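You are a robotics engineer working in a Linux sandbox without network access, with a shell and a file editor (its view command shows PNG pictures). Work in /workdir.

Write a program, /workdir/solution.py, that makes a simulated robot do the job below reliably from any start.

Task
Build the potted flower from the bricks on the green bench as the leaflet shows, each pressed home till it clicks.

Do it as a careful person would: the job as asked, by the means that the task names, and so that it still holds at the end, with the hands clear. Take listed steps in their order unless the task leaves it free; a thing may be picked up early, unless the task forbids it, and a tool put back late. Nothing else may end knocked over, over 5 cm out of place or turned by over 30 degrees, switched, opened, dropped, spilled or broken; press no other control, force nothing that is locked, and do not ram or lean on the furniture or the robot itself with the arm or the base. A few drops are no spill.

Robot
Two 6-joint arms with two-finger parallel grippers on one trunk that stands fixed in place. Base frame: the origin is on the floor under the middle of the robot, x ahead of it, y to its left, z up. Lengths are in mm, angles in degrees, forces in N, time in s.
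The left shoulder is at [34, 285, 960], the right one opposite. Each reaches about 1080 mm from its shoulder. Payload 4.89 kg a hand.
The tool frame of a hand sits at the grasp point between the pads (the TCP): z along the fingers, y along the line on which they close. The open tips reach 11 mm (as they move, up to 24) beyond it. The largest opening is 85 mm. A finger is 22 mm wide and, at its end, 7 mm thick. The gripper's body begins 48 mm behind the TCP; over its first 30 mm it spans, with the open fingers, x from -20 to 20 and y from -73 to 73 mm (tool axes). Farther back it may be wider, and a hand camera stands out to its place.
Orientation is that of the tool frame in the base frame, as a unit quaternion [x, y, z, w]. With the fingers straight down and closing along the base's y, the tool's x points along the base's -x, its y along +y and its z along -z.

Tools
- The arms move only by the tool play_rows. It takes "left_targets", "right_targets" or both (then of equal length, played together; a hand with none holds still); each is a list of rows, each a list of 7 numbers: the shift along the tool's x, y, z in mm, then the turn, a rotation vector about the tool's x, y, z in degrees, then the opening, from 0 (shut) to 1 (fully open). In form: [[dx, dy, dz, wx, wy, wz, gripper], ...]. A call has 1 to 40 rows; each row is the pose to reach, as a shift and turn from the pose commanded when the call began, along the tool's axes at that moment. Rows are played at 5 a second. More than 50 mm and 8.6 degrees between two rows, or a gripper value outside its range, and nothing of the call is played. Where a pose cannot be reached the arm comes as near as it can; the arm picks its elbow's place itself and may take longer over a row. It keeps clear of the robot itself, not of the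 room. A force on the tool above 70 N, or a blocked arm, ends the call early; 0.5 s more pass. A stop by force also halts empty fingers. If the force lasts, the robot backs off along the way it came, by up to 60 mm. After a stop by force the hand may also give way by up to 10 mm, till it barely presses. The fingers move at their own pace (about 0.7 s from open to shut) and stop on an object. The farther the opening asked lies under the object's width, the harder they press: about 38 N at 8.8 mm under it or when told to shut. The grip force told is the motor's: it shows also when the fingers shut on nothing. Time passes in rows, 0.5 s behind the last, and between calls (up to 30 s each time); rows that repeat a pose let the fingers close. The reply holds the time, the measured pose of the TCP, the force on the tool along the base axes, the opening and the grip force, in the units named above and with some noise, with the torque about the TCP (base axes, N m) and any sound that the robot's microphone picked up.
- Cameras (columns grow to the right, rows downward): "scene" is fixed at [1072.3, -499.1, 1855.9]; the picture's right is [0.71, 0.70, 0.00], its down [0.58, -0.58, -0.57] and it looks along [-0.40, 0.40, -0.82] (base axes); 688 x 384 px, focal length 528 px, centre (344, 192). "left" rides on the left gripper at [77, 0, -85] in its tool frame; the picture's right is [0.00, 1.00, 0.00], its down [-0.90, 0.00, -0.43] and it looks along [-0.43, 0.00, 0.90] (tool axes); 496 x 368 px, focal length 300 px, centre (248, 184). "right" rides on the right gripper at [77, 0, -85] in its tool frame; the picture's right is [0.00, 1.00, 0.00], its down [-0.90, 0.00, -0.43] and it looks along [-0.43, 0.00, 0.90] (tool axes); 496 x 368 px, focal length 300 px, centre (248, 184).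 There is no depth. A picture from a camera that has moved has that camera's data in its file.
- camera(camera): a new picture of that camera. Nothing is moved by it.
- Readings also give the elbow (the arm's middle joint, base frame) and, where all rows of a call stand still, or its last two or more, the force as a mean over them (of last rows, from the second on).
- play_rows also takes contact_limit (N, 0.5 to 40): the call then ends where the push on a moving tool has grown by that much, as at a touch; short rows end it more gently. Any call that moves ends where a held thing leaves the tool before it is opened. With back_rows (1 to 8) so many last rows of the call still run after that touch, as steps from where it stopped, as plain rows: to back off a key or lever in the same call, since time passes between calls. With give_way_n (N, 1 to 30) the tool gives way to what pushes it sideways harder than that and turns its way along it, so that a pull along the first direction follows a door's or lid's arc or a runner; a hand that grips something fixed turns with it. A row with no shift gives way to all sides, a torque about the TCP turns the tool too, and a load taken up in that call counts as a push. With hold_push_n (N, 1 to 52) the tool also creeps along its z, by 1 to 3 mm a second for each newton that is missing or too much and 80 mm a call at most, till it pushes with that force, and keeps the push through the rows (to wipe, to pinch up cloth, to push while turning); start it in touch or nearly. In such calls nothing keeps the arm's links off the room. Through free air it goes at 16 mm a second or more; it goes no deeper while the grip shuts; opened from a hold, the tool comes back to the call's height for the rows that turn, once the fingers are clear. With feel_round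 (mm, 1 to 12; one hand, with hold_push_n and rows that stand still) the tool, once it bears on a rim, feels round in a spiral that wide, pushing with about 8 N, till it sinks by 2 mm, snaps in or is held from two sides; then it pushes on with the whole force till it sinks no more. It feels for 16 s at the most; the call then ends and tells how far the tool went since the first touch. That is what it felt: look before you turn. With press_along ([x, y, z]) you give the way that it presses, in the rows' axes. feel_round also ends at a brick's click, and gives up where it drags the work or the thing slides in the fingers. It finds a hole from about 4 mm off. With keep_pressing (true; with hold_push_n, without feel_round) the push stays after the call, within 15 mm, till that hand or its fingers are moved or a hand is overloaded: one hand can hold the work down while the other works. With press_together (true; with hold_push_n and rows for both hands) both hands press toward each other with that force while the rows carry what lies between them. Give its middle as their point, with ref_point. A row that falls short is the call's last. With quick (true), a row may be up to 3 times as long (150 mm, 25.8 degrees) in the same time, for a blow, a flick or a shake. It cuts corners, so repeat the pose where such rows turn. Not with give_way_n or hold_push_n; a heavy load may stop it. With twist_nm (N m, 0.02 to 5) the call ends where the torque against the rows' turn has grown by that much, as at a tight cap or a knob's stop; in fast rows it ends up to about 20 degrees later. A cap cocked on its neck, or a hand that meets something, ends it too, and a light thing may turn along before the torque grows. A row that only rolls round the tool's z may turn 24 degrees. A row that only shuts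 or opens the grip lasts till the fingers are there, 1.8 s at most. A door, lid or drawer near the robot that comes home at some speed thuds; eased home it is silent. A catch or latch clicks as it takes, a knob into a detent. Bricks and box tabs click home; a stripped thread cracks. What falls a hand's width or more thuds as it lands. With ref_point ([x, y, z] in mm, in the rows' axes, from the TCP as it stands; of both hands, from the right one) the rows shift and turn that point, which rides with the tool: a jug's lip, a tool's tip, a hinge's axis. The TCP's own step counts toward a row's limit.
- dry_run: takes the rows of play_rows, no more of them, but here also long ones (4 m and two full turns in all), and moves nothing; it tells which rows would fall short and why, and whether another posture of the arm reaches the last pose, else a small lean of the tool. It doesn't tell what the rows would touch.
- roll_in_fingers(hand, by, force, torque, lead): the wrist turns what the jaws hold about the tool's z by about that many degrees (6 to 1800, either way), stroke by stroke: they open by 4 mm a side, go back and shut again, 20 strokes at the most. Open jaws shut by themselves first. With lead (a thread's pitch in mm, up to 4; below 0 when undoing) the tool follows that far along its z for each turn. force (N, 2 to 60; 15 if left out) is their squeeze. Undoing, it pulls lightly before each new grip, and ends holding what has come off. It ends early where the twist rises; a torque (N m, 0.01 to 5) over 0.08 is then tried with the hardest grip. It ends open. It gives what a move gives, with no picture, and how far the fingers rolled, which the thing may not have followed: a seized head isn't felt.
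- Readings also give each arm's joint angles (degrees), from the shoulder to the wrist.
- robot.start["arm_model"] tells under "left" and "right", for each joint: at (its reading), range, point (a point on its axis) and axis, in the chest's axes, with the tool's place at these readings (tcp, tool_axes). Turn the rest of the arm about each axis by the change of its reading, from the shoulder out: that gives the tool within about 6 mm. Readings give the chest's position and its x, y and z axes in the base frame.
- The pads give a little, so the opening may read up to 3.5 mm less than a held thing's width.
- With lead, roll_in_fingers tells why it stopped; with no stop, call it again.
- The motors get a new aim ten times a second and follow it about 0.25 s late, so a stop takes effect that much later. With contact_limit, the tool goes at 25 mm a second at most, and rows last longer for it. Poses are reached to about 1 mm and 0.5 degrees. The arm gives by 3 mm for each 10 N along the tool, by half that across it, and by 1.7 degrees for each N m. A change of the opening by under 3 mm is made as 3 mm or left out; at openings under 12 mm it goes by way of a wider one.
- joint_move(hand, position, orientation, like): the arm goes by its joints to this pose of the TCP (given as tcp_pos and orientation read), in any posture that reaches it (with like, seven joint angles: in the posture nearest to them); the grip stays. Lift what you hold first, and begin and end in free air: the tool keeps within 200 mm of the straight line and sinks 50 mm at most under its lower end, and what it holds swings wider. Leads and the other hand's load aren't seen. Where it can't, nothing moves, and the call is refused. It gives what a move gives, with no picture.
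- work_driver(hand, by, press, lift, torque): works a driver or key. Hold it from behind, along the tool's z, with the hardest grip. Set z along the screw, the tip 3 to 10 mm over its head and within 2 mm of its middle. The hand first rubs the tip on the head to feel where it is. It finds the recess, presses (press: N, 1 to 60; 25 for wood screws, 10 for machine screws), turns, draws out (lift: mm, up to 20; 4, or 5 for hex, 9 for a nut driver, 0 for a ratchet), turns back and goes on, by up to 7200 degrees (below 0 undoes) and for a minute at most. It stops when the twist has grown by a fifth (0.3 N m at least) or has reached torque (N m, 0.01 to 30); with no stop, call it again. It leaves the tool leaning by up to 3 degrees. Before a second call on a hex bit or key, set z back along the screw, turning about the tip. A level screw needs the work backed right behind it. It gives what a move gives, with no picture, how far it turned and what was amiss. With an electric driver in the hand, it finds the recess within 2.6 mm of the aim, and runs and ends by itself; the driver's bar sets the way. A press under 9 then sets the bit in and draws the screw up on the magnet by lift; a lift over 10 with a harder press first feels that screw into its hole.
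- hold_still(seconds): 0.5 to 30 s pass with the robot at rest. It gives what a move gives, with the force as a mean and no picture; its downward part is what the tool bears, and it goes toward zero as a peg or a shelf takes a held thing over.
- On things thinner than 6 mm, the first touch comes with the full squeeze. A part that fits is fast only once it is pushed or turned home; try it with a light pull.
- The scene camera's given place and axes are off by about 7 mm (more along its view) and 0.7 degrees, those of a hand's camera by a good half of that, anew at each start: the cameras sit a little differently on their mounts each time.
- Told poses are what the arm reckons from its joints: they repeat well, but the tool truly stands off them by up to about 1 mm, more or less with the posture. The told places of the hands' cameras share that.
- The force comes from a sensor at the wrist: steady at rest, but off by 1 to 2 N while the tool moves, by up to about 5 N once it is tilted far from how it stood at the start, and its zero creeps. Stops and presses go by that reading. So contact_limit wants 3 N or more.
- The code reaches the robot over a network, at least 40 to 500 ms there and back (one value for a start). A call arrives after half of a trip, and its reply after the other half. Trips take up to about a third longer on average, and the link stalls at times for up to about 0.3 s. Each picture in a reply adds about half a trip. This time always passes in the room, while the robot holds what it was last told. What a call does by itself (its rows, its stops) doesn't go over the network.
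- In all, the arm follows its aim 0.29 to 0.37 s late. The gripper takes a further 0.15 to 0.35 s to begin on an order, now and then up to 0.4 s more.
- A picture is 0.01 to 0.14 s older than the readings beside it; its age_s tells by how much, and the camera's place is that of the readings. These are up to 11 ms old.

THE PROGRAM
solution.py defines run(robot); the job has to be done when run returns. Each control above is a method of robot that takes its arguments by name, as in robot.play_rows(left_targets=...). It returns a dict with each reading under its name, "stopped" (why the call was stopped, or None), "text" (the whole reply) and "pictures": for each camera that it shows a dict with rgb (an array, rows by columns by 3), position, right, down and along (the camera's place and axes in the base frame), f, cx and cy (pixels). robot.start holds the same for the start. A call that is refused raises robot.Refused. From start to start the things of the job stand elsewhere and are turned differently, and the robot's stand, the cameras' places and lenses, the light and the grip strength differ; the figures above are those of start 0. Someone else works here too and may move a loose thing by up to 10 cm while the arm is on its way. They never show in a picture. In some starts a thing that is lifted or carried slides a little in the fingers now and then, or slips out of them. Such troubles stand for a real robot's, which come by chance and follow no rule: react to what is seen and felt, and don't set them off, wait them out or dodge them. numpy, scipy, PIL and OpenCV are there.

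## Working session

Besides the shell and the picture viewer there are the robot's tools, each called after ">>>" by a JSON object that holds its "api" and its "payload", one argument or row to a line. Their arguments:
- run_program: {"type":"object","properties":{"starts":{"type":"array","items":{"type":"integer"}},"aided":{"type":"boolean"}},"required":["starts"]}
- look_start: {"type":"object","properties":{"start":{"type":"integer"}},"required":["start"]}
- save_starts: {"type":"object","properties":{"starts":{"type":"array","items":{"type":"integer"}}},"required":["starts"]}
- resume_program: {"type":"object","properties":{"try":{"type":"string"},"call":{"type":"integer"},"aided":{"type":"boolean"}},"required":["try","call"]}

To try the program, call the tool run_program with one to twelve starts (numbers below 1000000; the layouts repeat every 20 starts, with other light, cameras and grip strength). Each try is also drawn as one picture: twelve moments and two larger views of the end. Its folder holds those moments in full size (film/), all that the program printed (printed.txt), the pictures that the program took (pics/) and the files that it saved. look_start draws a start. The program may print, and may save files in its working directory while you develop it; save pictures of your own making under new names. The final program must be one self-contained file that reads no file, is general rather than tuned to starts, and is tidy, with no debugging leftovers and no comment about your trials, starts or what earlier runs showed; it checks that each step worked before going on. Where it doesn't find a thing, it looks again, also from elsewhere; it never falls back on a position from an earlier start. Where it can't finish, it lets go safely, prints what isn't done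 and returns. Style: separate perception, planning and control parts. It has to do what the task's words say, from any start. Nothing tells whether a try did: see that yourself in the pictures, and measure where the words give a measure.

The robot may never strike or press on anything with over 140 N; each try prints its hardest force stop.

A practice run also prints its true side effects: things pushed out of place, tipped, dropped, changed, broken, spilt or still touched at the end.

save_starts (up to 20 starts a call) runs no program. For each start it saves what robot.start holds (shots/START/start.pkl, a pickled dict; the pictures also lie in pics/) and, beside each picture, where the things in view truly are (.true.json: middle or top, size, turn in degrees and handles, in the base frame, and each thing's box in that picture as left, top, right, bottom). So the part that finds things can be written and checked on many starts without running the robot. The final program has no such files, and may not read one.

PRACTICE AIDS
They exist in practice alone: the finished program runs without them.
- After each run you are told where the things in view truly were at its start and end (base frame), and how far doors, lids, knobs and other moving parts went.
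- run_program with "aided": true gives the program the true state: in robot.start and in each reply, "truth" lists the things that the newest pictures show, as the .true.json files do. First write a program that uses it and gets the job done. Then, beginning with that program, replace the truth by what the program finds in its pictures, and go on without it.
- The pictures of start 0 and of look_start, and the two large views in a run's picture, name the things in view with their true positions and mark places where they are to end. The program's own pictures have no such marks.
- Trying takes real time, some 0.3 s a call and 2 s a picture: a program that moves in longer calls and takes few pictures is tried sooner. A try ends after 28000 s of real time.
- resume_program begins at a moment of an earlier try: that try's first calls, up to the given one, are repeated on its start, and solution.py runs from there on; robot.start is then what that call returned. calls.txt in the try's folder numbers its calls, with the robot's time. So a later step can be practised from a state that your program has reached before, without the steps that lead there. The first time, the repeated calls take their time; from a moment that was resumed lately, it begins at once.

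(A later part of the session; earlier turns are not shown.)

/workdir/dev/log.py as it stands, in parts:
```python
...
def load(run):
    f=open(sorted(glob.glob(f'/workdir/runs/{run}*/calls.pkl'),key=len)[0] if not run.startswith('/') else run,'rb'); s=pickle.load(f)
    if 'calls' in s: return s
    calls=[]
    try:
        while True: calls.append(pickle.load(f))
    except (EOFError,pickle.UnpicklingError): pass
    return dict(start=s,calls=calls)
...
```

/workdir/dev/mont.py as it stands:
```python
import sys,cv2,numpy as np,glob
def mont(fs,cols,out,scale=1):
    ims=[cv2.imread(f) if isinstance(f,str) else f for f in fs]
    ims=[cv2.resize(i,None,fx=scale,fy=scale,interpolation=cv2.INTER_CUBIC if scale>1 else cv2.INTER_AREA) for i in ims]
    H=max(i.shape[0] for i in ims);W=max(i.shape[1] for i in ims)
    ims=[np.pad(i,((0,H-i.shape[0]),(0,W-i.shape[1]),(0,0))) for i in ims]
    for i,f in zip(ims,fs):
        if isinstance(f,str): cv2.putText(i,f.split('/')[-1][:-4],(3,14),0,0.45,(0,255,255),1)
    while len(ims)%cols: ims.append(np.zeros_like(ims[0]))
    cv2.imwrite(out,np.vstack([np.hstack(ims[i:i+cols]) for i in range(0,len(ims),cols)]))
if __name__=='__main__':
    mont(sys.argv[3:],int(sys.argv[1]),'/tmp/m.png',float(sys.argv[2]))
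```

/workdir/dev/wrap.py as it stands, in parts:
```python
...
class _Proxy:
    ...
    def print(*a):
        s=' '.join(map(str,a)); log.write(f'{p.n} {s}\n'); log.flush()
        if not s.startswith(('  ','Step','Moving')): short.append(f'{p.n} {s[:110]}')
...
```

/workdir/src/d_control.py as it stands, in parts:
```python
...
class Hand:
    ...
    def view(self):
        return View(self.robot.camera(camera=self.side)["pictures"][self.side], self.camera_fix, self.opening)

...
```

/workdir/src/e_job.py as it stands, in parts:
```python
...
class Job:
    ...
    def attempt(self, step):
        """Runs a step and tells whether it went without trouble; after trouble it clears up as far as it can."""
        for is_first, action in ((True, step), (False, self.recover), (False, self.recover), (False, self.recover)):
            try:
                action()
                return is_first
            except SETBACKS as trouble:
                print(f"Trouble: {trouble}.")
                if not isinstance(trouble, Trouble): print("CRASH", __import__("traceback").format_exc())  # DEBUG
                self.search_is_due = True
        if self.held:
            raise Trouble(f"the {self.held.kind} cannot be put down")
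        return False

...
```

```bash
cd /workdir; for s in 22 23 25; do echo == $s; grep -v "confirm\|first\|Moving\|touch\|bench \[\|   end .* \[..*\]" runs/020_start$s/log.txt | cut -c1-130 | sed 's/is pressed home.//; s/  */ /g; s/Trouble: //' | tr '\n' ';' ; echo; done
```

```text
== 22
0 drops [1, 5, 9, 10];43 1.0 right (15, 0, 0, 0) [888. 67. 749.] [-0. -0. 1.] [840. -19. 763.] [-93. 15.];55 0.0 right (0, 0, 0, 0) [785. 38. 749.] [-0. -0. 1.] [780. 60. 769.] [-47. 0.];67 1.0 right (15, 0, 0, 0) [779. 217. 743.] [0. 0. 1.] [495. 160. 766.] [-95. 15.];81 1.7 right (25, 0, 0, 0) [908. 127. 743.] [-0. 0. 1.] [472. 42. 766.] [-161. 25.];97 3.0 right (-45, 0, 0, 0) [1050. -38. 749.] [-0. -0. 1.] [473. 317. 765.] [ 61. -45.];112 5.0 left (15, 0, 0, 0) [974. 134. 749.] [-0. 0. 1.] [765. -5. 769.] [-91. 15.];127 5.0 left (15, 0, 0, 0) [953. 220. 749.] [ 0. -0. 1.] [432. 236. 769.] [-123. 15.];163 Step 2: the orange 2x4 brick ;172 DROPPED orange 2x4 brick slot 1 back 8.;173 The orange 2x4 brick has slipped out of the fingers.;173 [625. 93. 809.];190 fingertips -0.1 [-0.2];193 Step 2: the orange 2x4 brick ;214 Step 3: the orange 2x4 brick ;238 Step 3: the orange 2x4 brick ;264 Step 4: the black 2x4 plate ;275 DROPPED black 2x4 plate slot 5 back 90.;276 The black 2x4 plate has slipped out of the fingers.;276 [610. 177. 803.];279 0.0 right (0, 0, 0, 0) [607. 176. 743.] [ 0. -0. 1.] [600. 225. 764.] [-251. 0.];314 end 2.3 [];319 end 2.0 [];322 stick [0.82 0.82 0.37];324 stick [0.81 0.8 0.31];337 end 3.1 [];342 end -0.7 [];345 stick [0.86 0.33 0.86];357 fingertips -0.0 [-0.3];360 Step 4: the black 2x4 plate ;381 Step 5: the green 2x2 brick ;402 Step 6: the green 2x6 plate ;422 Step 7: the green 2x2 brick ;431 DROPPED red 2x4 brick slot 9 back 20.;432 The red 2x4 brick has slipped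 out of the fingers.;432 [618. 93. 888.];440 7.5 right (45, 0, 0, 0) [573. 296. 753.] [-0. -0. -1.] [563. 252. 766.] [ 23. -45.];461 0.0 right (0, 0, 0, 0) [439. 112. 749.] [ 0. -0. 1.] [435. 105. 769.] [-164. 0.];473 0.0 right (0, 0, 0, 0) [435. 105. 749.] [0. 0. 1.] [435. 105. 769.] [16. -0.];486 0.0 right (0, 0, 0, 0) [434. 105. 749.] [-0. -0. 1.] [435. 105. 769.] [17. 0.];498 0.0 right (0, 0, 0, 0) [435. 105. 749.] [-0. 0. 1.] [435. 105. 769.] [-254. -0.];510 0.0 right (0, 0, 0, 0) [434. 105. 749.] [ 0. -0. 1.] [435. 105. 769.] [-254. 0.];522 0.0 right (0, 0, 0, 0) [435. 105. 749.] [ 0. -0. 1.] [435. 105. 769.] [-75. -0.];535 0.0 right (0, 0, 0, 0) [435. 105. 749.] [-0. 0. 1.] [435. 105. 769.] [-254. -0.];548 0.0 right (0, 0, 0, 0) [434. 105. 749.] [ 0. -0. 1.] [435. 105. 769.] [-254. 0.];561 0.0 right (0, 0, 0, 0) [435. 105. 749.] [ 0. -0. 1.] [435. 105. 769.] [-254. 0.];573 0.0 right (0, 0, 0, 0) [435. 104. 749.] [ 0. -0. 1.] [435. 105. 769.] [-254. 0.];585 0.0 right (0, 0, 0, 0) [435. 105. 749.] [ 0. -0. 1.] [435. 105. 769.] [-253. 0.];597 0.0 right (0, 0, 0, 0) [435. 105. 749.] [ 0. -0. 1.] [435. 105. 769.] [-254. 0.];609 0.0 right (0, 0, 0, 0) [435. 105. 749.] [ 0. -0. 1.] [435. 105. 769.] [-254. 0.];621 0.0 right (0, 0, 0, 0) [435. 105. 749.] [ 0. -0. 1.] [435. 105. 769.] [-254. 0.];633 0.0 right (0, 0, 0, 0) [434. 105. 749.] [ 0. -0. 1.] [435. 105. 769.] [-74. -0.];647 0.0 right (0, 0, 0, 0) [435. 105. 749.] [-0. 0. 1.] [435. 105. 769.] [-73. 0.];659 0.0 right (0, 0, 0, 0) [434. 105. 749.] [-0. 0. 1.] [435. 105. 769.] [-73. 0.];671 0.0 right (0, 0, 0, 0) [435. 105. 749.] [-0. 0. 1.] [435. 105. 769.] [-252. -0.];706 Step 8: the red 2x4 brick ;706 0.0 right (0, 0, 0, 0) [435. 104. 749.] [ 0. -0. 1.] [435. 105. 769.] [-72. -0.];718 0.0 right (0, 0, 0, 0) [435. 104.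 749.] [-0. 0. 1.] [435. 105. 769.] [-252. -0.];731 0.0 right (0, 0, 0, 0) [435. 105. 749.] [ 0. -0. 1.] [435. 105. 769.] [-72. -0.];744 0.0 right (0, 0, 0, 0) [434. 105. 749.] [-0. 0. 1.] [435. 105. 769.] [-72. 0.];756 0.0 right (0, 0, 0, 0) [435. 104. 749.] [0. 0. 1.] [435. 105. 769.] [-72. 0.];768 0.0 right (0, 0, 0, 0) [434. 105. 749.] [-0. 0. 1.] [435. 105. 769.] [-252. -0.];782 0.0 right (0, 0, 0, 0) [435. 105. 749.] [ 0. -0. 1.] [435. 105. 769.] [-72. -0.];795 0.0 right (0, 0, 0, 0) [435. 105. 749.] [-0. 0. 1.] [435. 105. 769.] [-251. -0.];808 0.0 right (0, 0, 0, 0) [434. 105. 749.] [ 0. -0. 1.] [435. 105. 769.] [-161. 0.];820 0.0 right (0, 0, 0, 0) [435. 105. 749.] [0. 0. 1.] [435. 105. 769.] [-71. 0.];833 0.0 right (0, 0, 0, 0) [435. 105. 749.] [-0. 0. 1.] [435. 105. 769.] [-251. -0.];846 0.0 right (0, 0, 0, 0) [435. 105. 749.] [ 0. -0. 1.] [435. 105. 769.] [-72. -0.];860 0.0 right (0, 0, 0, 0) [435. 105. 749.] [-0. 0. 1.] [435. 105. 769.] [-251. -0.];873 0.0 right (0, 0, 0, 0) [435. 105. 749.] [ 0. -0. 1.] [435. 105. 769.] [-71. -0.];886 0.0 right (0, 0, 0, 0) [435. 104. 749.] [-0. 0. 1.] [435. 105. 769.] [-250. -0.];899 0.0 right (0, 0, 0, 0) [434. 105. 749.] [ 0. -0. 1.] [435. 105. 769.] [-70. -0.];912 0.0 right (0, 0, 0, 0) [434. 105. 749.] [-0. 0. 1.] [435. 105. 769.] [-250. -0.];925 0.0 right (0, 0, 0, 0) [434. 105. 749.] [ 0. -0. 1.] [435. 105. 769.] [-250. 0.];937 0.0 right (0, 0, 0, 0) [435. 105. 749.] [ 0. -0. 1.] [435. 105. 769.] [-70. -0.];951 0.0 right (0, 0, 0, 0) [435. 105. 749.] [0. 0. 1.] [435. 105. 769.] [-70. 0.];974 DROPPED yellow 2x2 brick slot 10 back 55.;975 The yellow 2x2 brick has slipped out of the fingers.;975 [673. 102. 896.];989 no yellow 2x2 brick can be taken.;1003 no yellow 2x2 brick can be taken.;1011 no yellow 2x2 brick can be taken.;1018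 no yellow 2x2 brick can be taken.;1026 no yellow 2x2 brick can be taken.;1033 no yellow 2x2 brick can be taken.;1041 no yellow 2x2 brick can be taken.;1048 no yellow 2x2 brick can be taken.;1056 no yellow 2x2 brick can be taken.;1063 no yellow 2x2 brick can be taken.;1071 no yellow 2x2 brick can be taken.;1078 no yellow 2x2 brick can be taken.;1086 no yellow 2x2 brick can be taken.;1087 Not finished: the yellow 2x2 brick of step 9 could not be set in. Still to be set in: yellow 2x2 brick (step 9), red 2x2 bric;
== 23
0 drops [4, 6, 8, 11];55 1.0 right (15, 0, 0, 0) [236. -1. 749.] [-0. 0. 1.] [270. 5. 769.] [87. 15.];69 1.0 right (-15, 0, 0, 0) [884. 69. 743.] [0. 0. 1.] [790. 58. 766.] [ 28. -15.];84 1.0 right (15, 0, 0, 0) [371. 158. 749.] [-0. -0. 1.] [395. 133. 769.] [-17. 15.];96 1.0 right (15, 0, 0, 0) [242. -91. 749.] [-0. 0. 1.] [259. 64. 769.] [44. 15.];115 the fingers did not close on the orange 2x4 brick.;143 Step 2: the orange 2x4 brick ;163 Step 2: the orange 2x4 brick ;184 Step 3: the orange 2x4 brick ;209 Step 3: the orange 2x4 brick ;221 DROPPED black 2x4 plate slot 4 back 8.;222 The black 2x4 plate has slipped out of the fingers.;222 [482. -50. 831.];245 3.6 right (0, 0, 0, 0) [482. -49. 791.] [ 0. -0.01 1. ] [330. -90. 758.] [-80. -1.];253 stick [0.84 0.83 0.42];255 stick [0.83 0.88 0.33];286 Step 4: the black 2x4 plate ;308 Step 4: the black 2x4 plate ;317 DROPPED green 2x2 brick slot 6 back 8.;318 The green 2x2 brick has slipped out of the fingers.;318 [480. -26. 849.];359 the green 2x2 brick met something above its slot.;364 stick [0.79 0.74 0.32];366 stick [0.74 0.75 0.34];393 1.0 right (0, 0, 0, 0) [493. -26. 805.] [0. 0.01 1. ] [585. 75. 770.] [-175. 0.];401 stick [0.86 0.85 0.4 ];403 stick [0.85 0.84 0.24];430 Step 5: the green 2x2 brick ;452 Step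 6: the green 2x6 plate ;462 DROPPED green 2x2 brick slot 8 back 0.;463 The green 2x2 brick has slipped out of the fingers.;463 [476. -31. 876.];491 no green 2x2 brick can be taken.;521 no green 2x2 brick can be taken.;546 no green 2x2 brick can be taken.;576 no green 2x2 brick can be taken.;606 no green 2x2 brick can be taken.;636 no green 2x2 brick can be taken.;649 no green 2x2 brick can be taken.;658 no green 2x2 brick can be taken.;693 no green 2x2 brick can be taken.;722 no green 2x2 brick can be taken.;752 no green 2x2 brick can be taken.;782 no green 2x2 brick can be taken.;816 no green 2x2 brick can be taken.;817 Not finished: the green 2x2 brick of step 7 could not be set in. Still to be set in: green 2x2 brick (step 7), red 2x4 brick (;
== 25
0 drops [1, 5, 6, 14];33 1.0 right (-15, 0, 0, 0) [952. -99. 750.] [-0. 0. 1.] [775. -18. 769.] [ 29. -15.];47 2.2 right (-30, 0, 0, 0) [918. 125. 750.] [-0. -0. 1.] [714. 145. 762.] [ 41. -30.];61 3.0 right (45, 0, 0, 0) [1004. 62. 743.] [-0. -0. 1.] [781. 46. 765.] [-86. 45.];96 Step 2: the orange 2x4 brick ;106 DROPPED orange 2x4 brick slot 1 back 20.;107 The orange 2x4 brick has slipped out of the fingers.;107 [671. -80. 801.];147 the orange 2x4 brick met something above its slot.;152 stick [0.82 0.81 0.28];154 stick [0.8 0.78 0.22];199 the orange 2x4 brick met something above its slot.;204 stick [0.84 0.8 0.3 ];206 stick [0.79 0.75 0.23];249 the orange 2x4 brick met something above its slot.;254 stick [0.8 0.78 0.32];256 stick [0.79 0.77 0.22];299 the orange 2x4 brick met something above its slot.;304 stick [0.81 0.71 0.3 ];306 stick [0.81 0.78 0.22];350 the orange 2x4 brick met something above its slot.;355 stick [0.81 0.65 0.3 ];357 stick [0.81 0.69 0.24];402 the orange 2x4 brick met something above its slot.;407 stick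 [0.82 0.81 0.31];409 stick [0.81 0.76 0.25];454 the orange 2x4 brick met something above its slot.;459 stick [0.8 0.76 0.3 ];461 stick [0.81 0.79 0.24];511 the orange 2x4 brick met something above its slot.;516 stick [0.81 0.79 0.32];518 stick [0.81 0.77 0.24];568 the orange 2x4 brick met something above its slot.;573 stick [0.79 0.82 0.34];575 stick [0.81 0.75 0.22];589 2.5 right (0, 0, 0, 0) [671. -84. 760.] [-0. -0. 1.] [840. -90. 765.] [-113. -0.];597 stick [0.91 0.86 0.33];599 stick [0.9 0.91 0.31];629 Step 2: the orange 2x4 brick ;649 Step 3: the orange 2x4 brick ;673 Step 3: the orange 2x4 brick ;696 Step 4: the black 2x4 plate ;707 DROPPED black 2x4 plate slot 5 back 20.;708 The black 2x4 plate has slipped out of the fingers.;708 [635. -63. 831.];730 0.0 right (0, 0, 0, 0) [718. 148. 750.] [ 0. -0. 1.] [600. 210. 770.] [-40. -0.];742 0.0 right (0, 0, 0, 0) [724. 67. 750.] [-0. -0. 1.] [795. -75. 770.] [-32. 0.];754 1.0 right (15, 0, 0, 0) [616. 132. 743.] [0. 0. 1.] [545. 134. 766.] [-9. 15.];768 no black 2x4 plate can be taken.;787 the black 2x4 plate is not as it was.;809 the black 2x4 plate is not as it was.;828 the black 2x4 plate is not as it was.;845 no black 2x4 plate can be taken.;855 1.0 right (15, 0, 0, 0) [650. -19. 747.] [-0. 0.02 1. ] [510. -11. 760.] [84. 14.];857 the black 2x4 plate is not as it was.;866 no black 2x4 plate can be taken.;876 1.0 right (-15, 0, 0, 0) [650. -19. 747.] [0. 0.02 1. ] [510. -11. 760.] [-96. -14.];885 the right arm was stopped in row 5 (right hand): the held thing left the tool.;886 The black 2x4 plate has slipped out of the fingers.;886 [650. -15. 792.];922 Step 4: the black 2x4 plate ;931 DROPPED green 2x2 brick slot 6 back 55.;932 The green 2x2 brick has slipped out of the fingers.;932 [691. -68. 838.];941 0.0 right (0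, 0, 0, 0) [795. -76. 750.] [-0. -0. 1.] [ 870. -105. 770.] [55. 0.];954 3.0 right (45, 0, 0, 0) [801. -21. 756.] [-1. 0.08 0. ] [566. 57. 764.] [-196. -45.];989 Step 5: the green 2x2 brick ;1010 Step 6: the green 2x6 plate ;1030 Step 7: the green 2x2 brick ;1050 Step 8: the red 2x4 brick ;1070 Step 9: the yellow 2x2 brick ;1092 Step 9: the red 2x2 brick ;1111 Step 9: the red 2x2 brick ;1132 Step 10: the red 2x4 brick ;1143 DROPPED white 2x2 tile slot 14 back 35.;1144 The white 2x2 tile has slipped out of the fingers.;1144 [666. -72. 936.];1151 1.0 right (15, 0, 0, 0) [711. 226. 743.] [ 0. -0. 1.] [663. 206. 766.] [-51. 15.];1184 end 0.2 [];1193 Step 11: the white 2x2 tile ;1193 A joint may have sprung, so the flower gets a last press from the top.;1200 fingertips 0.7 [-0.5];1202 The potted flower is built.;
```

```bash
cd /workdir; for s in 26 29 30; do echo == $s; grep -v "confirm\|first\|Moving\|touch\|bench \[\|   end .* \[..*\]" runs/020_start$s/log.txt | cut -c1-130 | sed 's/is pressed home.//; s/  */ /g; s/Trouble: //' | tr '\n' ';' ; echo; done; cat dev/state.py
```

```text
== 26
0 drops [0, 4, 8, 12];30 1.0 right (15, 0, 0, 0) [909. 4. 749.] [-0. -0. 1.] [ 883. -125. 769.] [-108. 15.];42 2.0 right (-30, 0, 0, 0) [923. 83. 749.] [-0. -0. 1.] [846. -50. 766.] [ 28. -30.];57 2.1 right (-30, 0, 0, 0) [1019. -178. 749.] [-0. -0. 1.] [ 833. -182. 762.] [ 17. -30.];59 the red 2x4 brick is not as it was.;61 1.7 right (25, 0, 0, 0) [ 998. -117. 749.] [0. 0. 1.] [ 841. -174. 762.] [77. 25.];86 DROPPED orange 2x4 brick slot 0 back 0.;87 The orange 2x4 brick has slipped out of the fingers.;87 [ 711. -102. 806.];110 fingertips 4.2 [];118 fingertips 4.1 [];126 fingertips 4.3 [];129 the orange 2x4 brick does not go home.;131 2.4 right (0, 0, 0, 0) [ 712. -102. 755.] [-0. -0.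 1.] [450. -30. 764.] [-63. -0.];133 the orange 2x4 brick is not as it was.;143 3.0 right (0, 0, 0, 0) [ 716. -102. 754.] [-0. 0. 1.] [450. -30. 764.] [-242. -0.];145 the orange 2x4 brick is not as it was.;153 3.6 right (0, 0, 0, 0) [ 715. -102. 755.] [-0. 0. 1.] [450. -15. 770.] [29. 0.];161 stick [0.93 0.94 0.34];163 stick [0.95 0.93 0.13];191 Step 2: the orange 2x4 brick ;221 Step 2: the orange 2x4 brick ;246 Step 3: the orange 2x4 brick ;267 Step 3: the orange 2x4 brick ;278 DROPPED black 2x4 plate slot 4 back 8.;279 The black 2x4 plate has slipped out of the fingers.;279 [ 704. -101. 831.];322 the black 2x4 plate met something above its slot.;327 stick [0.79 0.69 0.33];329 stick [0.7 0.65 0.21];378 the black 2x4 plate met something above its slot.;383 stick [0.79 0.72 0.3 ];385 stick [0.72 0.68 0.2 ];437 the black 2x4 plate met something above its slot.;442 stick [0.81 0.75 0.34];444 stick [0.75 0.7 0.21];496 the black 2x4 plate met something above its slot.;501 stick [0.81 0.71 0.36];503 stick [0.73 0.67 0.22];554 the black 2x4 plate met something above its slot.;559 stick [0.82 0.77 0.38];561 stick [0.77 0.66 0.17];588 fingertips 4.3 [];596 fingertips 4.0 [];604 fingertips 4.3 [];607 the black 2x4 plate does not go home.;608 2.6 right (0, 0, 0, 0) [712. -97. 788.] [ 0. -0. 1.] [ 885. -120. 758.] [-89. -0.];616 stick [0.89 0.88 0.47];618 stick [0.91 0.91 0.35];648 slid -6.6 [-7.];659 fingertips 0.0 [];667 fingertips 0.2 [];675 fingertips 0.0 [];678 Step 4: the black 2x4 plate ;697 slid -9.6 [-9.8];708 fingertips 0.2 [];716 fingertips 0.2 [];724 fingertips 0.0 [];727 Step 4: the black 2x4 plate ;745 end 3.6 [];749 end 2.2 [];752 stick [0.85 0.44 0.86];763 fingertips 0.1 [-0.1];766 Step 5: the green 2x2 brick ;787 Step 6: the green 2x6 plate ;796 DROPPED green 2x2 brick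 slot 8 back 35.;797 The green 2x2 brick has slipped out of the fingers.;797 [685. -60. 863.];824 Step 7: the green 2x2 brick ;842 end 4.4 [];846 end 4.4 [];849 stick [0.85 0.8 0.36];851 stick [0.83 0.85 0.19];871 Step 8: the red 2x4 brick ;891 Step 9: the yellow 2x2 brick ;909 Step 9: the red 2x2 brick ;918 DROPPED red 2x2 brick slot 12 back 20.;919 The red 2x2 brick has slipped out of the fingers.;919 [745. -78. 937.];921 1.0 right (-15, 0, 0, 0) [922. -15. 749.] [-0. -0. 1.] [867. -94. 769.] [ 52. -15.];923 the red 2x2 brick is not as it was.;927 3.0 right (-15, -12, 0, 0) [922. -14. 749.] [-0. -0. 1.] [866. -87. 769.] [-38. -15.];929 the red 2x2 brick is not as it was.;933 3.0 right (15, 12, 0, 0) [921. -15. 749.] [-0. 0. 1.] [865. -93. 769.] [-150. 15.];935 the red 2x2 brick is not as it was.;939 3.0 right (-15, 12, 0, 0) [922. -14. 749.] [-0. -0. 1.] [865. -93. 769.] [ 30. -15.];941 the red 2x2 brick is not as it was.;945 5.0 right (15, 24, 0, 0) [924. -12. 749.] [-0. -0. 1.] [866. -94. 769.] [-138. 15.];948 the red 2x2 brick is not as it was.;952 4.3 right (35, -12, 0, 0) [921. -14. 749.] [-0. 0. 1.] [ 871. -102. 766.] [-83. 35.];954 the red 2x2 brick is not as it was.;958 5.0 right (15, -24, 0, 0) [922. -14. 749.] [-0. 0. 1.] [865. -89. 769.] [-187. 15.];961 the red 2x2 brick is not as it was.;965 5.0 right (-15, 0, 0, 0) [924. -12. 749.] [-0. -0. 1.] [867. -94. 769.] [ 52. -15.];967 the red 2x2 brick is not as it was.;971 5.0 right (-15, -24, 0, 0) [922. -14. 749.] [-0. -0. 1.] [866. -87. 769.] [-38. -15.];973 the red 2x2 brick is not as it was.;977 5.0 right (-15, 24, 0, 0) [921. -14. 749.] [-0. 0. 1.] [866. -94. 769.] [ 42. -15.];979 the red 2x2 brick is not as it was.;983 5.0 right (45, -12, 0, 0) [924. -11. 749.] [-0. -0. 1.] [ 872. -104. 765.] [-83. 45.];986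 the red 2x2 brick is not as it was.;990 5.0 right (-45, -12, 0, 0) [922. -14. 749.] [-0. 0. 1.] [ 872. -104. 765.] [-263. -45.];993 the red 2x2 brick is not as it was.;997 5.7 right (25, 24, 0, 0) [924. -11. 749.] [-0. -0. 1.] [864. -96. 767.] [-138. 25.];1000 the red 2x2 brick is not as it was.;1002 Not finished: the red 2x2 brick of step 9 could not be set in. Still to be set in: red 2x2 brick (step 9), red 2x4 brick (ste;
== 29
0 drops [0, 7, 8, 11];36 1.7 right (25, 0, 0, 0) [341. 199. 749.] [-0. -0. 1.] [442. 190. 767.] [-38. 25.];50 2.0 right (-30, 0, 0, 0) [887. 159. 749.] [-0. 0. 1.] [685. 175. 762.] [ 47. -30.];74 DROPPED orange 2x4 brick slot 0 back 8.;75 The orange 2x4 brick has slipped out of the fingers.;75 [493. -19. 806.];118 the orange 2x4 brick met something above its slot.;123 stick [0.91 0.9 0.34];125 stick [0.9 0.89 0.17];129 the fingers have lost their hold on the orange 2x4 brick.;130 The orange 2x4 brick has slipped out of the fingers.;130 [345. -90. 787.];171 the orange 2x4 brick met something above its slot.;176 stick [0.92 0.93 0.35];178 stick [0.91 0.93 0.17];196 0.0 right (0, 0, 0, 0) [510. -16. 760.] [ 0.01 -0. 1. ] [600. 150. 764.] [-258. 0.];205 stick [0.9 0.9 0.3];207 stick [0.9 0.91 0.19];241 Step 2: the orange 2x4 brick ;262 Step 2: the orange 2x4 brick ;283 Step 3: the orange 2x4 brick ;304 Step 3: the orange 2x4 brick ;328 Step 4: the black 2x4 plate ;351 Step 4: the black 2x4 plate ;375 Step 5: the green 2x2 brick ;386 DROPPED green 2x6 plate slot 7 back 8.;387 The green 2x6 plate has slipped out of the fingers.;387 [476. -1. 861.];402 no green 2x6 plate can be taken.;414 10.3 right (-51, 20, 0, 0) [476. -1. 817.] [-0. -0.01 -1. ] [390. 105. 794.] [-1. 71.];416 the green 2x6 plate is not as it was.;425 no green 2x6 plate can be taken.;433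 no green 2x6 plate can be taken.;471 no green 2x6 plate can be taken.;517 no green 2x6 plate can be taken.;555 no green 2x6 plate can be taken.;566 no green 2x6 plate can be taken.;592 no green 2x6 plate can be taken.;630 no green 2x6 plate can be taken.;665 no green 2x6 plate can be taken.;692 10.4 right (-51, -20, 0, 0) [477. -1. 817.] [-0. -0.01 -1. ] [435. 134. 794.] [-3. 71.];695 the green 2x6 plate is not as it was.;702 10.6 right (70, -20, 0, 0) [477. -1. 817.] [-0. -0. -1.] [416. 128. 805.] [ 57. -42.];710 stick [0.2 0.14 0.15];711 Prying the green 2x6 plate off the plant.;716 stick [0.38 0.33 0.33];718 the green 2x6 plate sticks to the plant.;720 Not finished: the green 2x6 plate of step 6 could not be set in. Still to be set in: green 2x6 plate (step 6), green 2x2 brick;
== 30
0 drops [1, 3, 6, 10];38 1.0 right (15, 0, 0, 0) [841. 148. 743.] [-0. 0. 1.] [760. 105. 766.] [-178. 15.];53 1.7 right (25, 0, 0, 0) [1001. -127. 749.] [-0. -0. 1.] [816. 2. 768.] [-190. 25.];68 3.0 right (-45, 0, 0, 0) [1005. 5. 749.] [ 0. -0. 1.] [ 891. -176. 765.] [ 52. -45.];81 7.0 right (45, -24, 0, 0) [912. 171. 749.] [-0. 0. 1.] [ 640. -159. 761.] [-121. 45.];116 Step 2: the orange 2x4 brick ;125 DROPPED orange 2x4 brick slot 1 back 0.;126 The orange 2x4 brick has slipped out of the fingers.;126 [597. 131. 800.];137 fingertips -0.0 [-0.2];140 Step 2: the orange 2x4 brick ;167 Step 3: the orange 2x4 brick ;176 DROPPED orange 2x4 brick slot 3 back 55.;177 The orange 2x4 brick has slipped out of the fingers.;177 [653. 112. 834.];178 the right arm was stopped in row 4 (right hand): the held thing left the tool.;189 2.7 right (15, 0, 0, 0) [656. 105. 774.] [ 0.69 -0.45 0.56] [422. 86. 775.] [ 54. -41.];198 stick [0.92 0.88 0.4 ];200 stick [0.89 0.83 0.34];228 Step 3: the orange 2x4 brick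 ;251 Step 4: the black 2x4 plate ;274 Step 4: the black 2x4 plate ;283 DROPPED green 2x2 brick slot 6 back 90.;284 The green 2x2 brick has slipped out of the fingers.;284 [657. 59. 830.];295 1.6 right (0, 0, 0, 0) [711. 62. 749.] [-0. -0. 1.] [735. -45. 770.] [-230. -0.];328 Step 5: the green 2x2 brick ;336 the fingers did not close on the green 2x6 plate.;362 Step 6: the green 2x6 plate ;382 Step 7: the green 2x2 brick ;402 Step 8: the red 2x4 brick ;411 DROPPED yellow 2x2 brick slot 10 back 90.;412 The yellow 2x2 brick has slipped out of the fingers.;412 [527. 107. 870.];456 Step 9: the yellow 2x2 brick ;474 Step 9: the red 2x2 brick ;492 Step 9: the red 2x2 brick ;513 Step 10: the red 2x4 brick ;535 Step 11: the white 2x2 tile ;535 The potted flower is built.;
"""state.py RUN STOP... : replays a run with its own source and pickles the worktop at those calls to /tmp/st_RUN_STOP.pkl"""
import sys,os; sys.path.insert(0,'/workdir/dev')
from replay import *
def dump(job,path):
    t=job.top; P=lambda p:(tuple(p.kind),p.pose)
    d={k:v for k,v in t.__dict__.items() if k not in('loose','fresh','clues')}
    d.update(loose=[P(p) for p in t.loose],clues=[tuple(c) for c in t.clues])
    pickle.dump(dict(top=d,held=job.held and P(job.held),width=job.held_width,hand=job.hand.pose,side=job.hand.side,opening=job.hand.opening,fix=job.hands['right'].camera_fix,failed=job.failed_grasps),open(path,'wb'))
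if __name__=='__main__':
    run=sys.argv[1]; stops=sorted(map(int,sys.argv[2:])); L=load(run); m=module(run,f'/workdir/runs/{run}/solution.py'); m.print=lambda *a:None
    class F(Fake):
        def __getattr__(s,n):
            if s.i in stops: dump(job,f'/tmp/st_{run}_{s.i}.pkl')
            return Fake.__getattr__(s,n)
    job=m.Job(F(L,stops[-1]))
    try: job.build()
    except Diverged as e: print(e)
```

```bash
cd /workdir; python3 - <<'EOF'
import sys; sys.path.insert(0,'dev')
from log import load
for run,a,b in (('020_start23',463,492),('020_start25',107,135),('020_start26',279,305),('020_start29',387,403),('020_start26',919,930),('020_start29',75,100)):
    L=load(run); print(run,[i for i in range(a,b) if L['calls'][i][0]=='camera'])
EOF
cat > dev/show2.py <<'EOF'
"""show2.py cols scale RUN:i,j,k RUN:i ... -> /tmp/m.png"""
import sys,cv2,numpy as np
sys.path.insert(0,'/workdir/dev')
from log import load
from mont import mont
ims=[]
for a in sys.argv[3:]:
    run,idx=a.split(':'); L=load(run)
    for i in map(int,idx.split(',')):
        while L['calls'][i][0]!='camera' or 'scene' in L['calls'][i][2]['pictures']: i+=1
        p=list(L['calls'][i][2]['pictures'].values())[0]; im=np.ascontiguousarray(np.uint8(p['rgb'])[...,::-1]); cv2.putText(im,f'{run[-2:]}:{i}',(3,18),0,0.7,(0,255,255),2); ims.append(im)
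mont(ims,int(sys.argv[1]),'/tmp/m.png',float(sys.argv[2]))
EOF
python3 dev/show2.py 4 0.8 020_start23:464,466,468,470 020_start25:108,110,112,114 020_start26:280,282,284,286 020_start29:388,390,392,394
```

```text
020_start23 [464, 466, 468, 470, 472, 474, 476, 478, 480, 482, 484, 486, 488, 490]
020_start25 [109, 111, 113, 115, 117, 119, 122, 124, 127, 129, 131, 133]
020_start26 [281, 283, 285, 287, 289, 291, 293, 295, 297, 299, 301, 303]
020_start29 [388, 390, 393, 395, 397, 399, 401]
020_start26 [920, 922, 926, 928]
020_start29 [77, 79, 81, 83, 86, 89, 91, 93, 95, 97]
```

View /tmp/m.png

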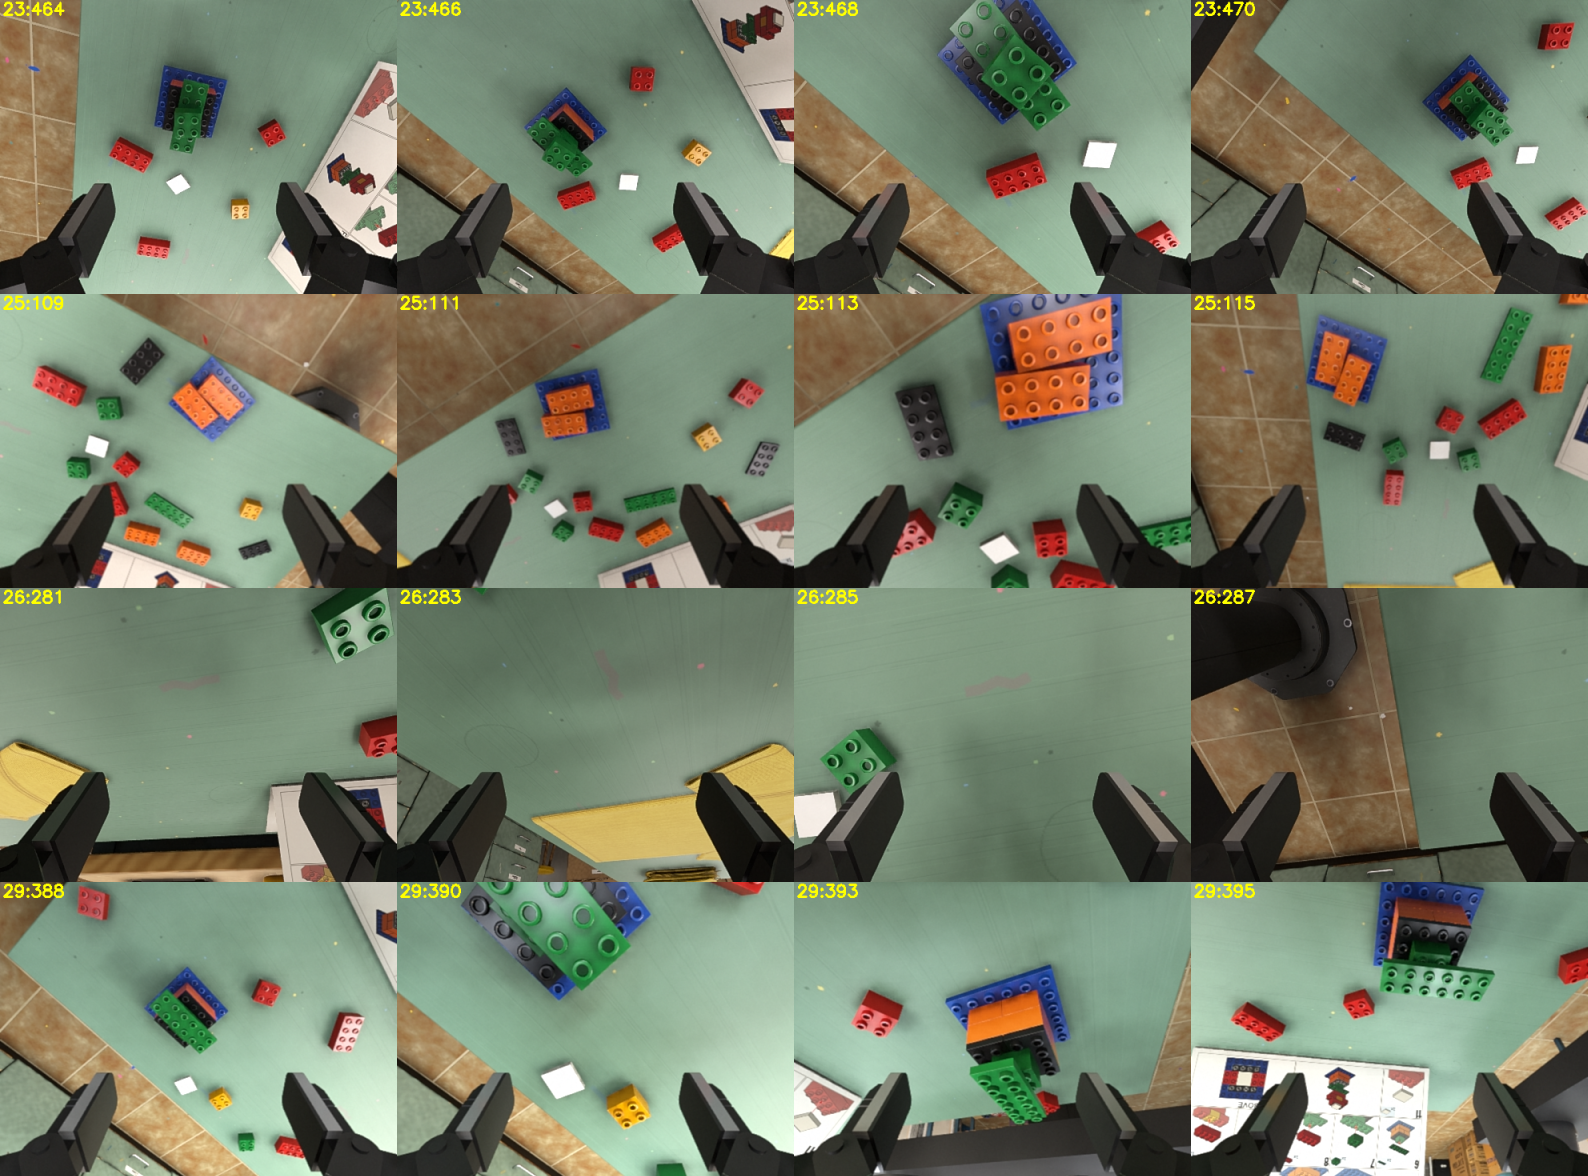

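```bash
cd /workdir; python3 dev/log.py 020_start29 124 132 | cut -c1-200;  python3 dev/log.py 020_start23 106 116 | cut -c1-200; python3 dev/log.py 020_start30 328 337 | cut -c1-200; python3 dev/show2.py 4 0.8 020_start26:920,922,926,928 020_start22:976,982,984,986 020_start29:124,127 020_start23:108 020_start30:329
```

```text
124 camera right
125 t290 play r n5 g0  p[484.  -21.6 853.2] (3, 0) F[ 0.  -0.1  0.2] w31.7  
126 t293 play r n8 g0  p[344.3 -89.9 799.1] (8, 0) F[0.  0.6 0.8] w31.7  
127 camera right
128 t295 play r n14 g0 {'contact_limit': 5.0} p[344.9 -90.  786.9] (8, 0) F[0.  0.3 1.9] w0.0  stopped in row 6 (right hand): the held thing left the tool; the comma
129 t296 hold r n1 g0 {'seconds': 1.0} p[344.9 -90.  786.9] (8, 0) F[-0.1 -0.2  0.9] w0.0  
130 t298 play r n5 g0  p[344.8 -89.8 816.8] (8, 0) F[0.  0.  0.3] w0.0  
131 t301 play r n10 g85  p[ 300.1 -105.4 1019.7] (-37, 0) F[-0.3  0.3 -0.2] w85.1  
106 t292 play r n3 g44  p[259.   63.8 768.8] (44, 15) F[ 1.2 -0.2 -0.2] w43.7  
107 t294 play r n6 g44  p[258.2  64.1 823.9] (44, 15) F[ 0.6 -0.2 -1.2] w43.7  
108 camera right
109 t298 play r n11 g44  p[ 440.  -150.8  823.6] (22, 0) F[ 0.4  0.5 -0.3] w43.7  
110 camera right
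111 t301 play r n5 g44  p[ 440.5 -150.9  794.3] (22, 0) F[0.5 0.  0.3] w43.7  
112 t304 play r n10 g44 {'contact_limit': 5.0} p[ 441.  -150.3  769.1] (22, 0) F[0.5 0.  0.1] w43.7  
113 t306 play r n3 g0  p[ 441.  -150.3  769.1] (22, 0) F[0.5 0.2 0. ] w0.0  
114 t308 play r n3 g44  p[ 441.  -150.3  769.1] (22, 0) F[ 0.   0.3 -0.2] w44.4  
115 t310 hold r n1 g0 {'seconds': 1.0} p[ 441.  -150.3  769.1] (22, 0) F[ 0.3  0.1 -0.2] w44.4  
328 t766 play r n22 g44  p[597.2 -58.4 819.4] (-52, 0) F[ 0.4 -0.4 -0.9] w43.7  
329 camera right
330 t769 play r n5 g44  p[596.8 -58.  787.5] (-52, 0) F[-0.2 -0.1 -0.3] w43.2  
331 t772 play r n12 g44 {'contact_limit': 5.0} p[596.4 -57.6 762. ] (-52, 0) F[-0.3 -0.6 -0.9] w43.7  stopped in row 12 (right hand): the force on the tool changed by as mu
332 t773 play r n3 g44  p[596.  -58.5 764.1] (-52, 0) F[-0.3 -0.5 -0.7] w43.7  
333 t775 play r n3 g44  p[596.9 -58.2 764.2] (-52, 0) F[-0.4 -0.1 -0.9] w43.7  
334 t777 play r n3 g0  p[596.9 -58.2 764.2] (-52, 0) F[-0.5 -0.5 -0.9] w0.0  
335 t779 play r n3 g44  p[596.9 -58.2 764.4] (-52, 0) F[-0.6 -0.1 -0.8] w43.7  
336 t781 hold r n1 g0 {'seconds': 1.0} p[596.9 -58.2 764.4] (-52, 0) F[-0.4 -0.4 -0.8] w43.7  
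```

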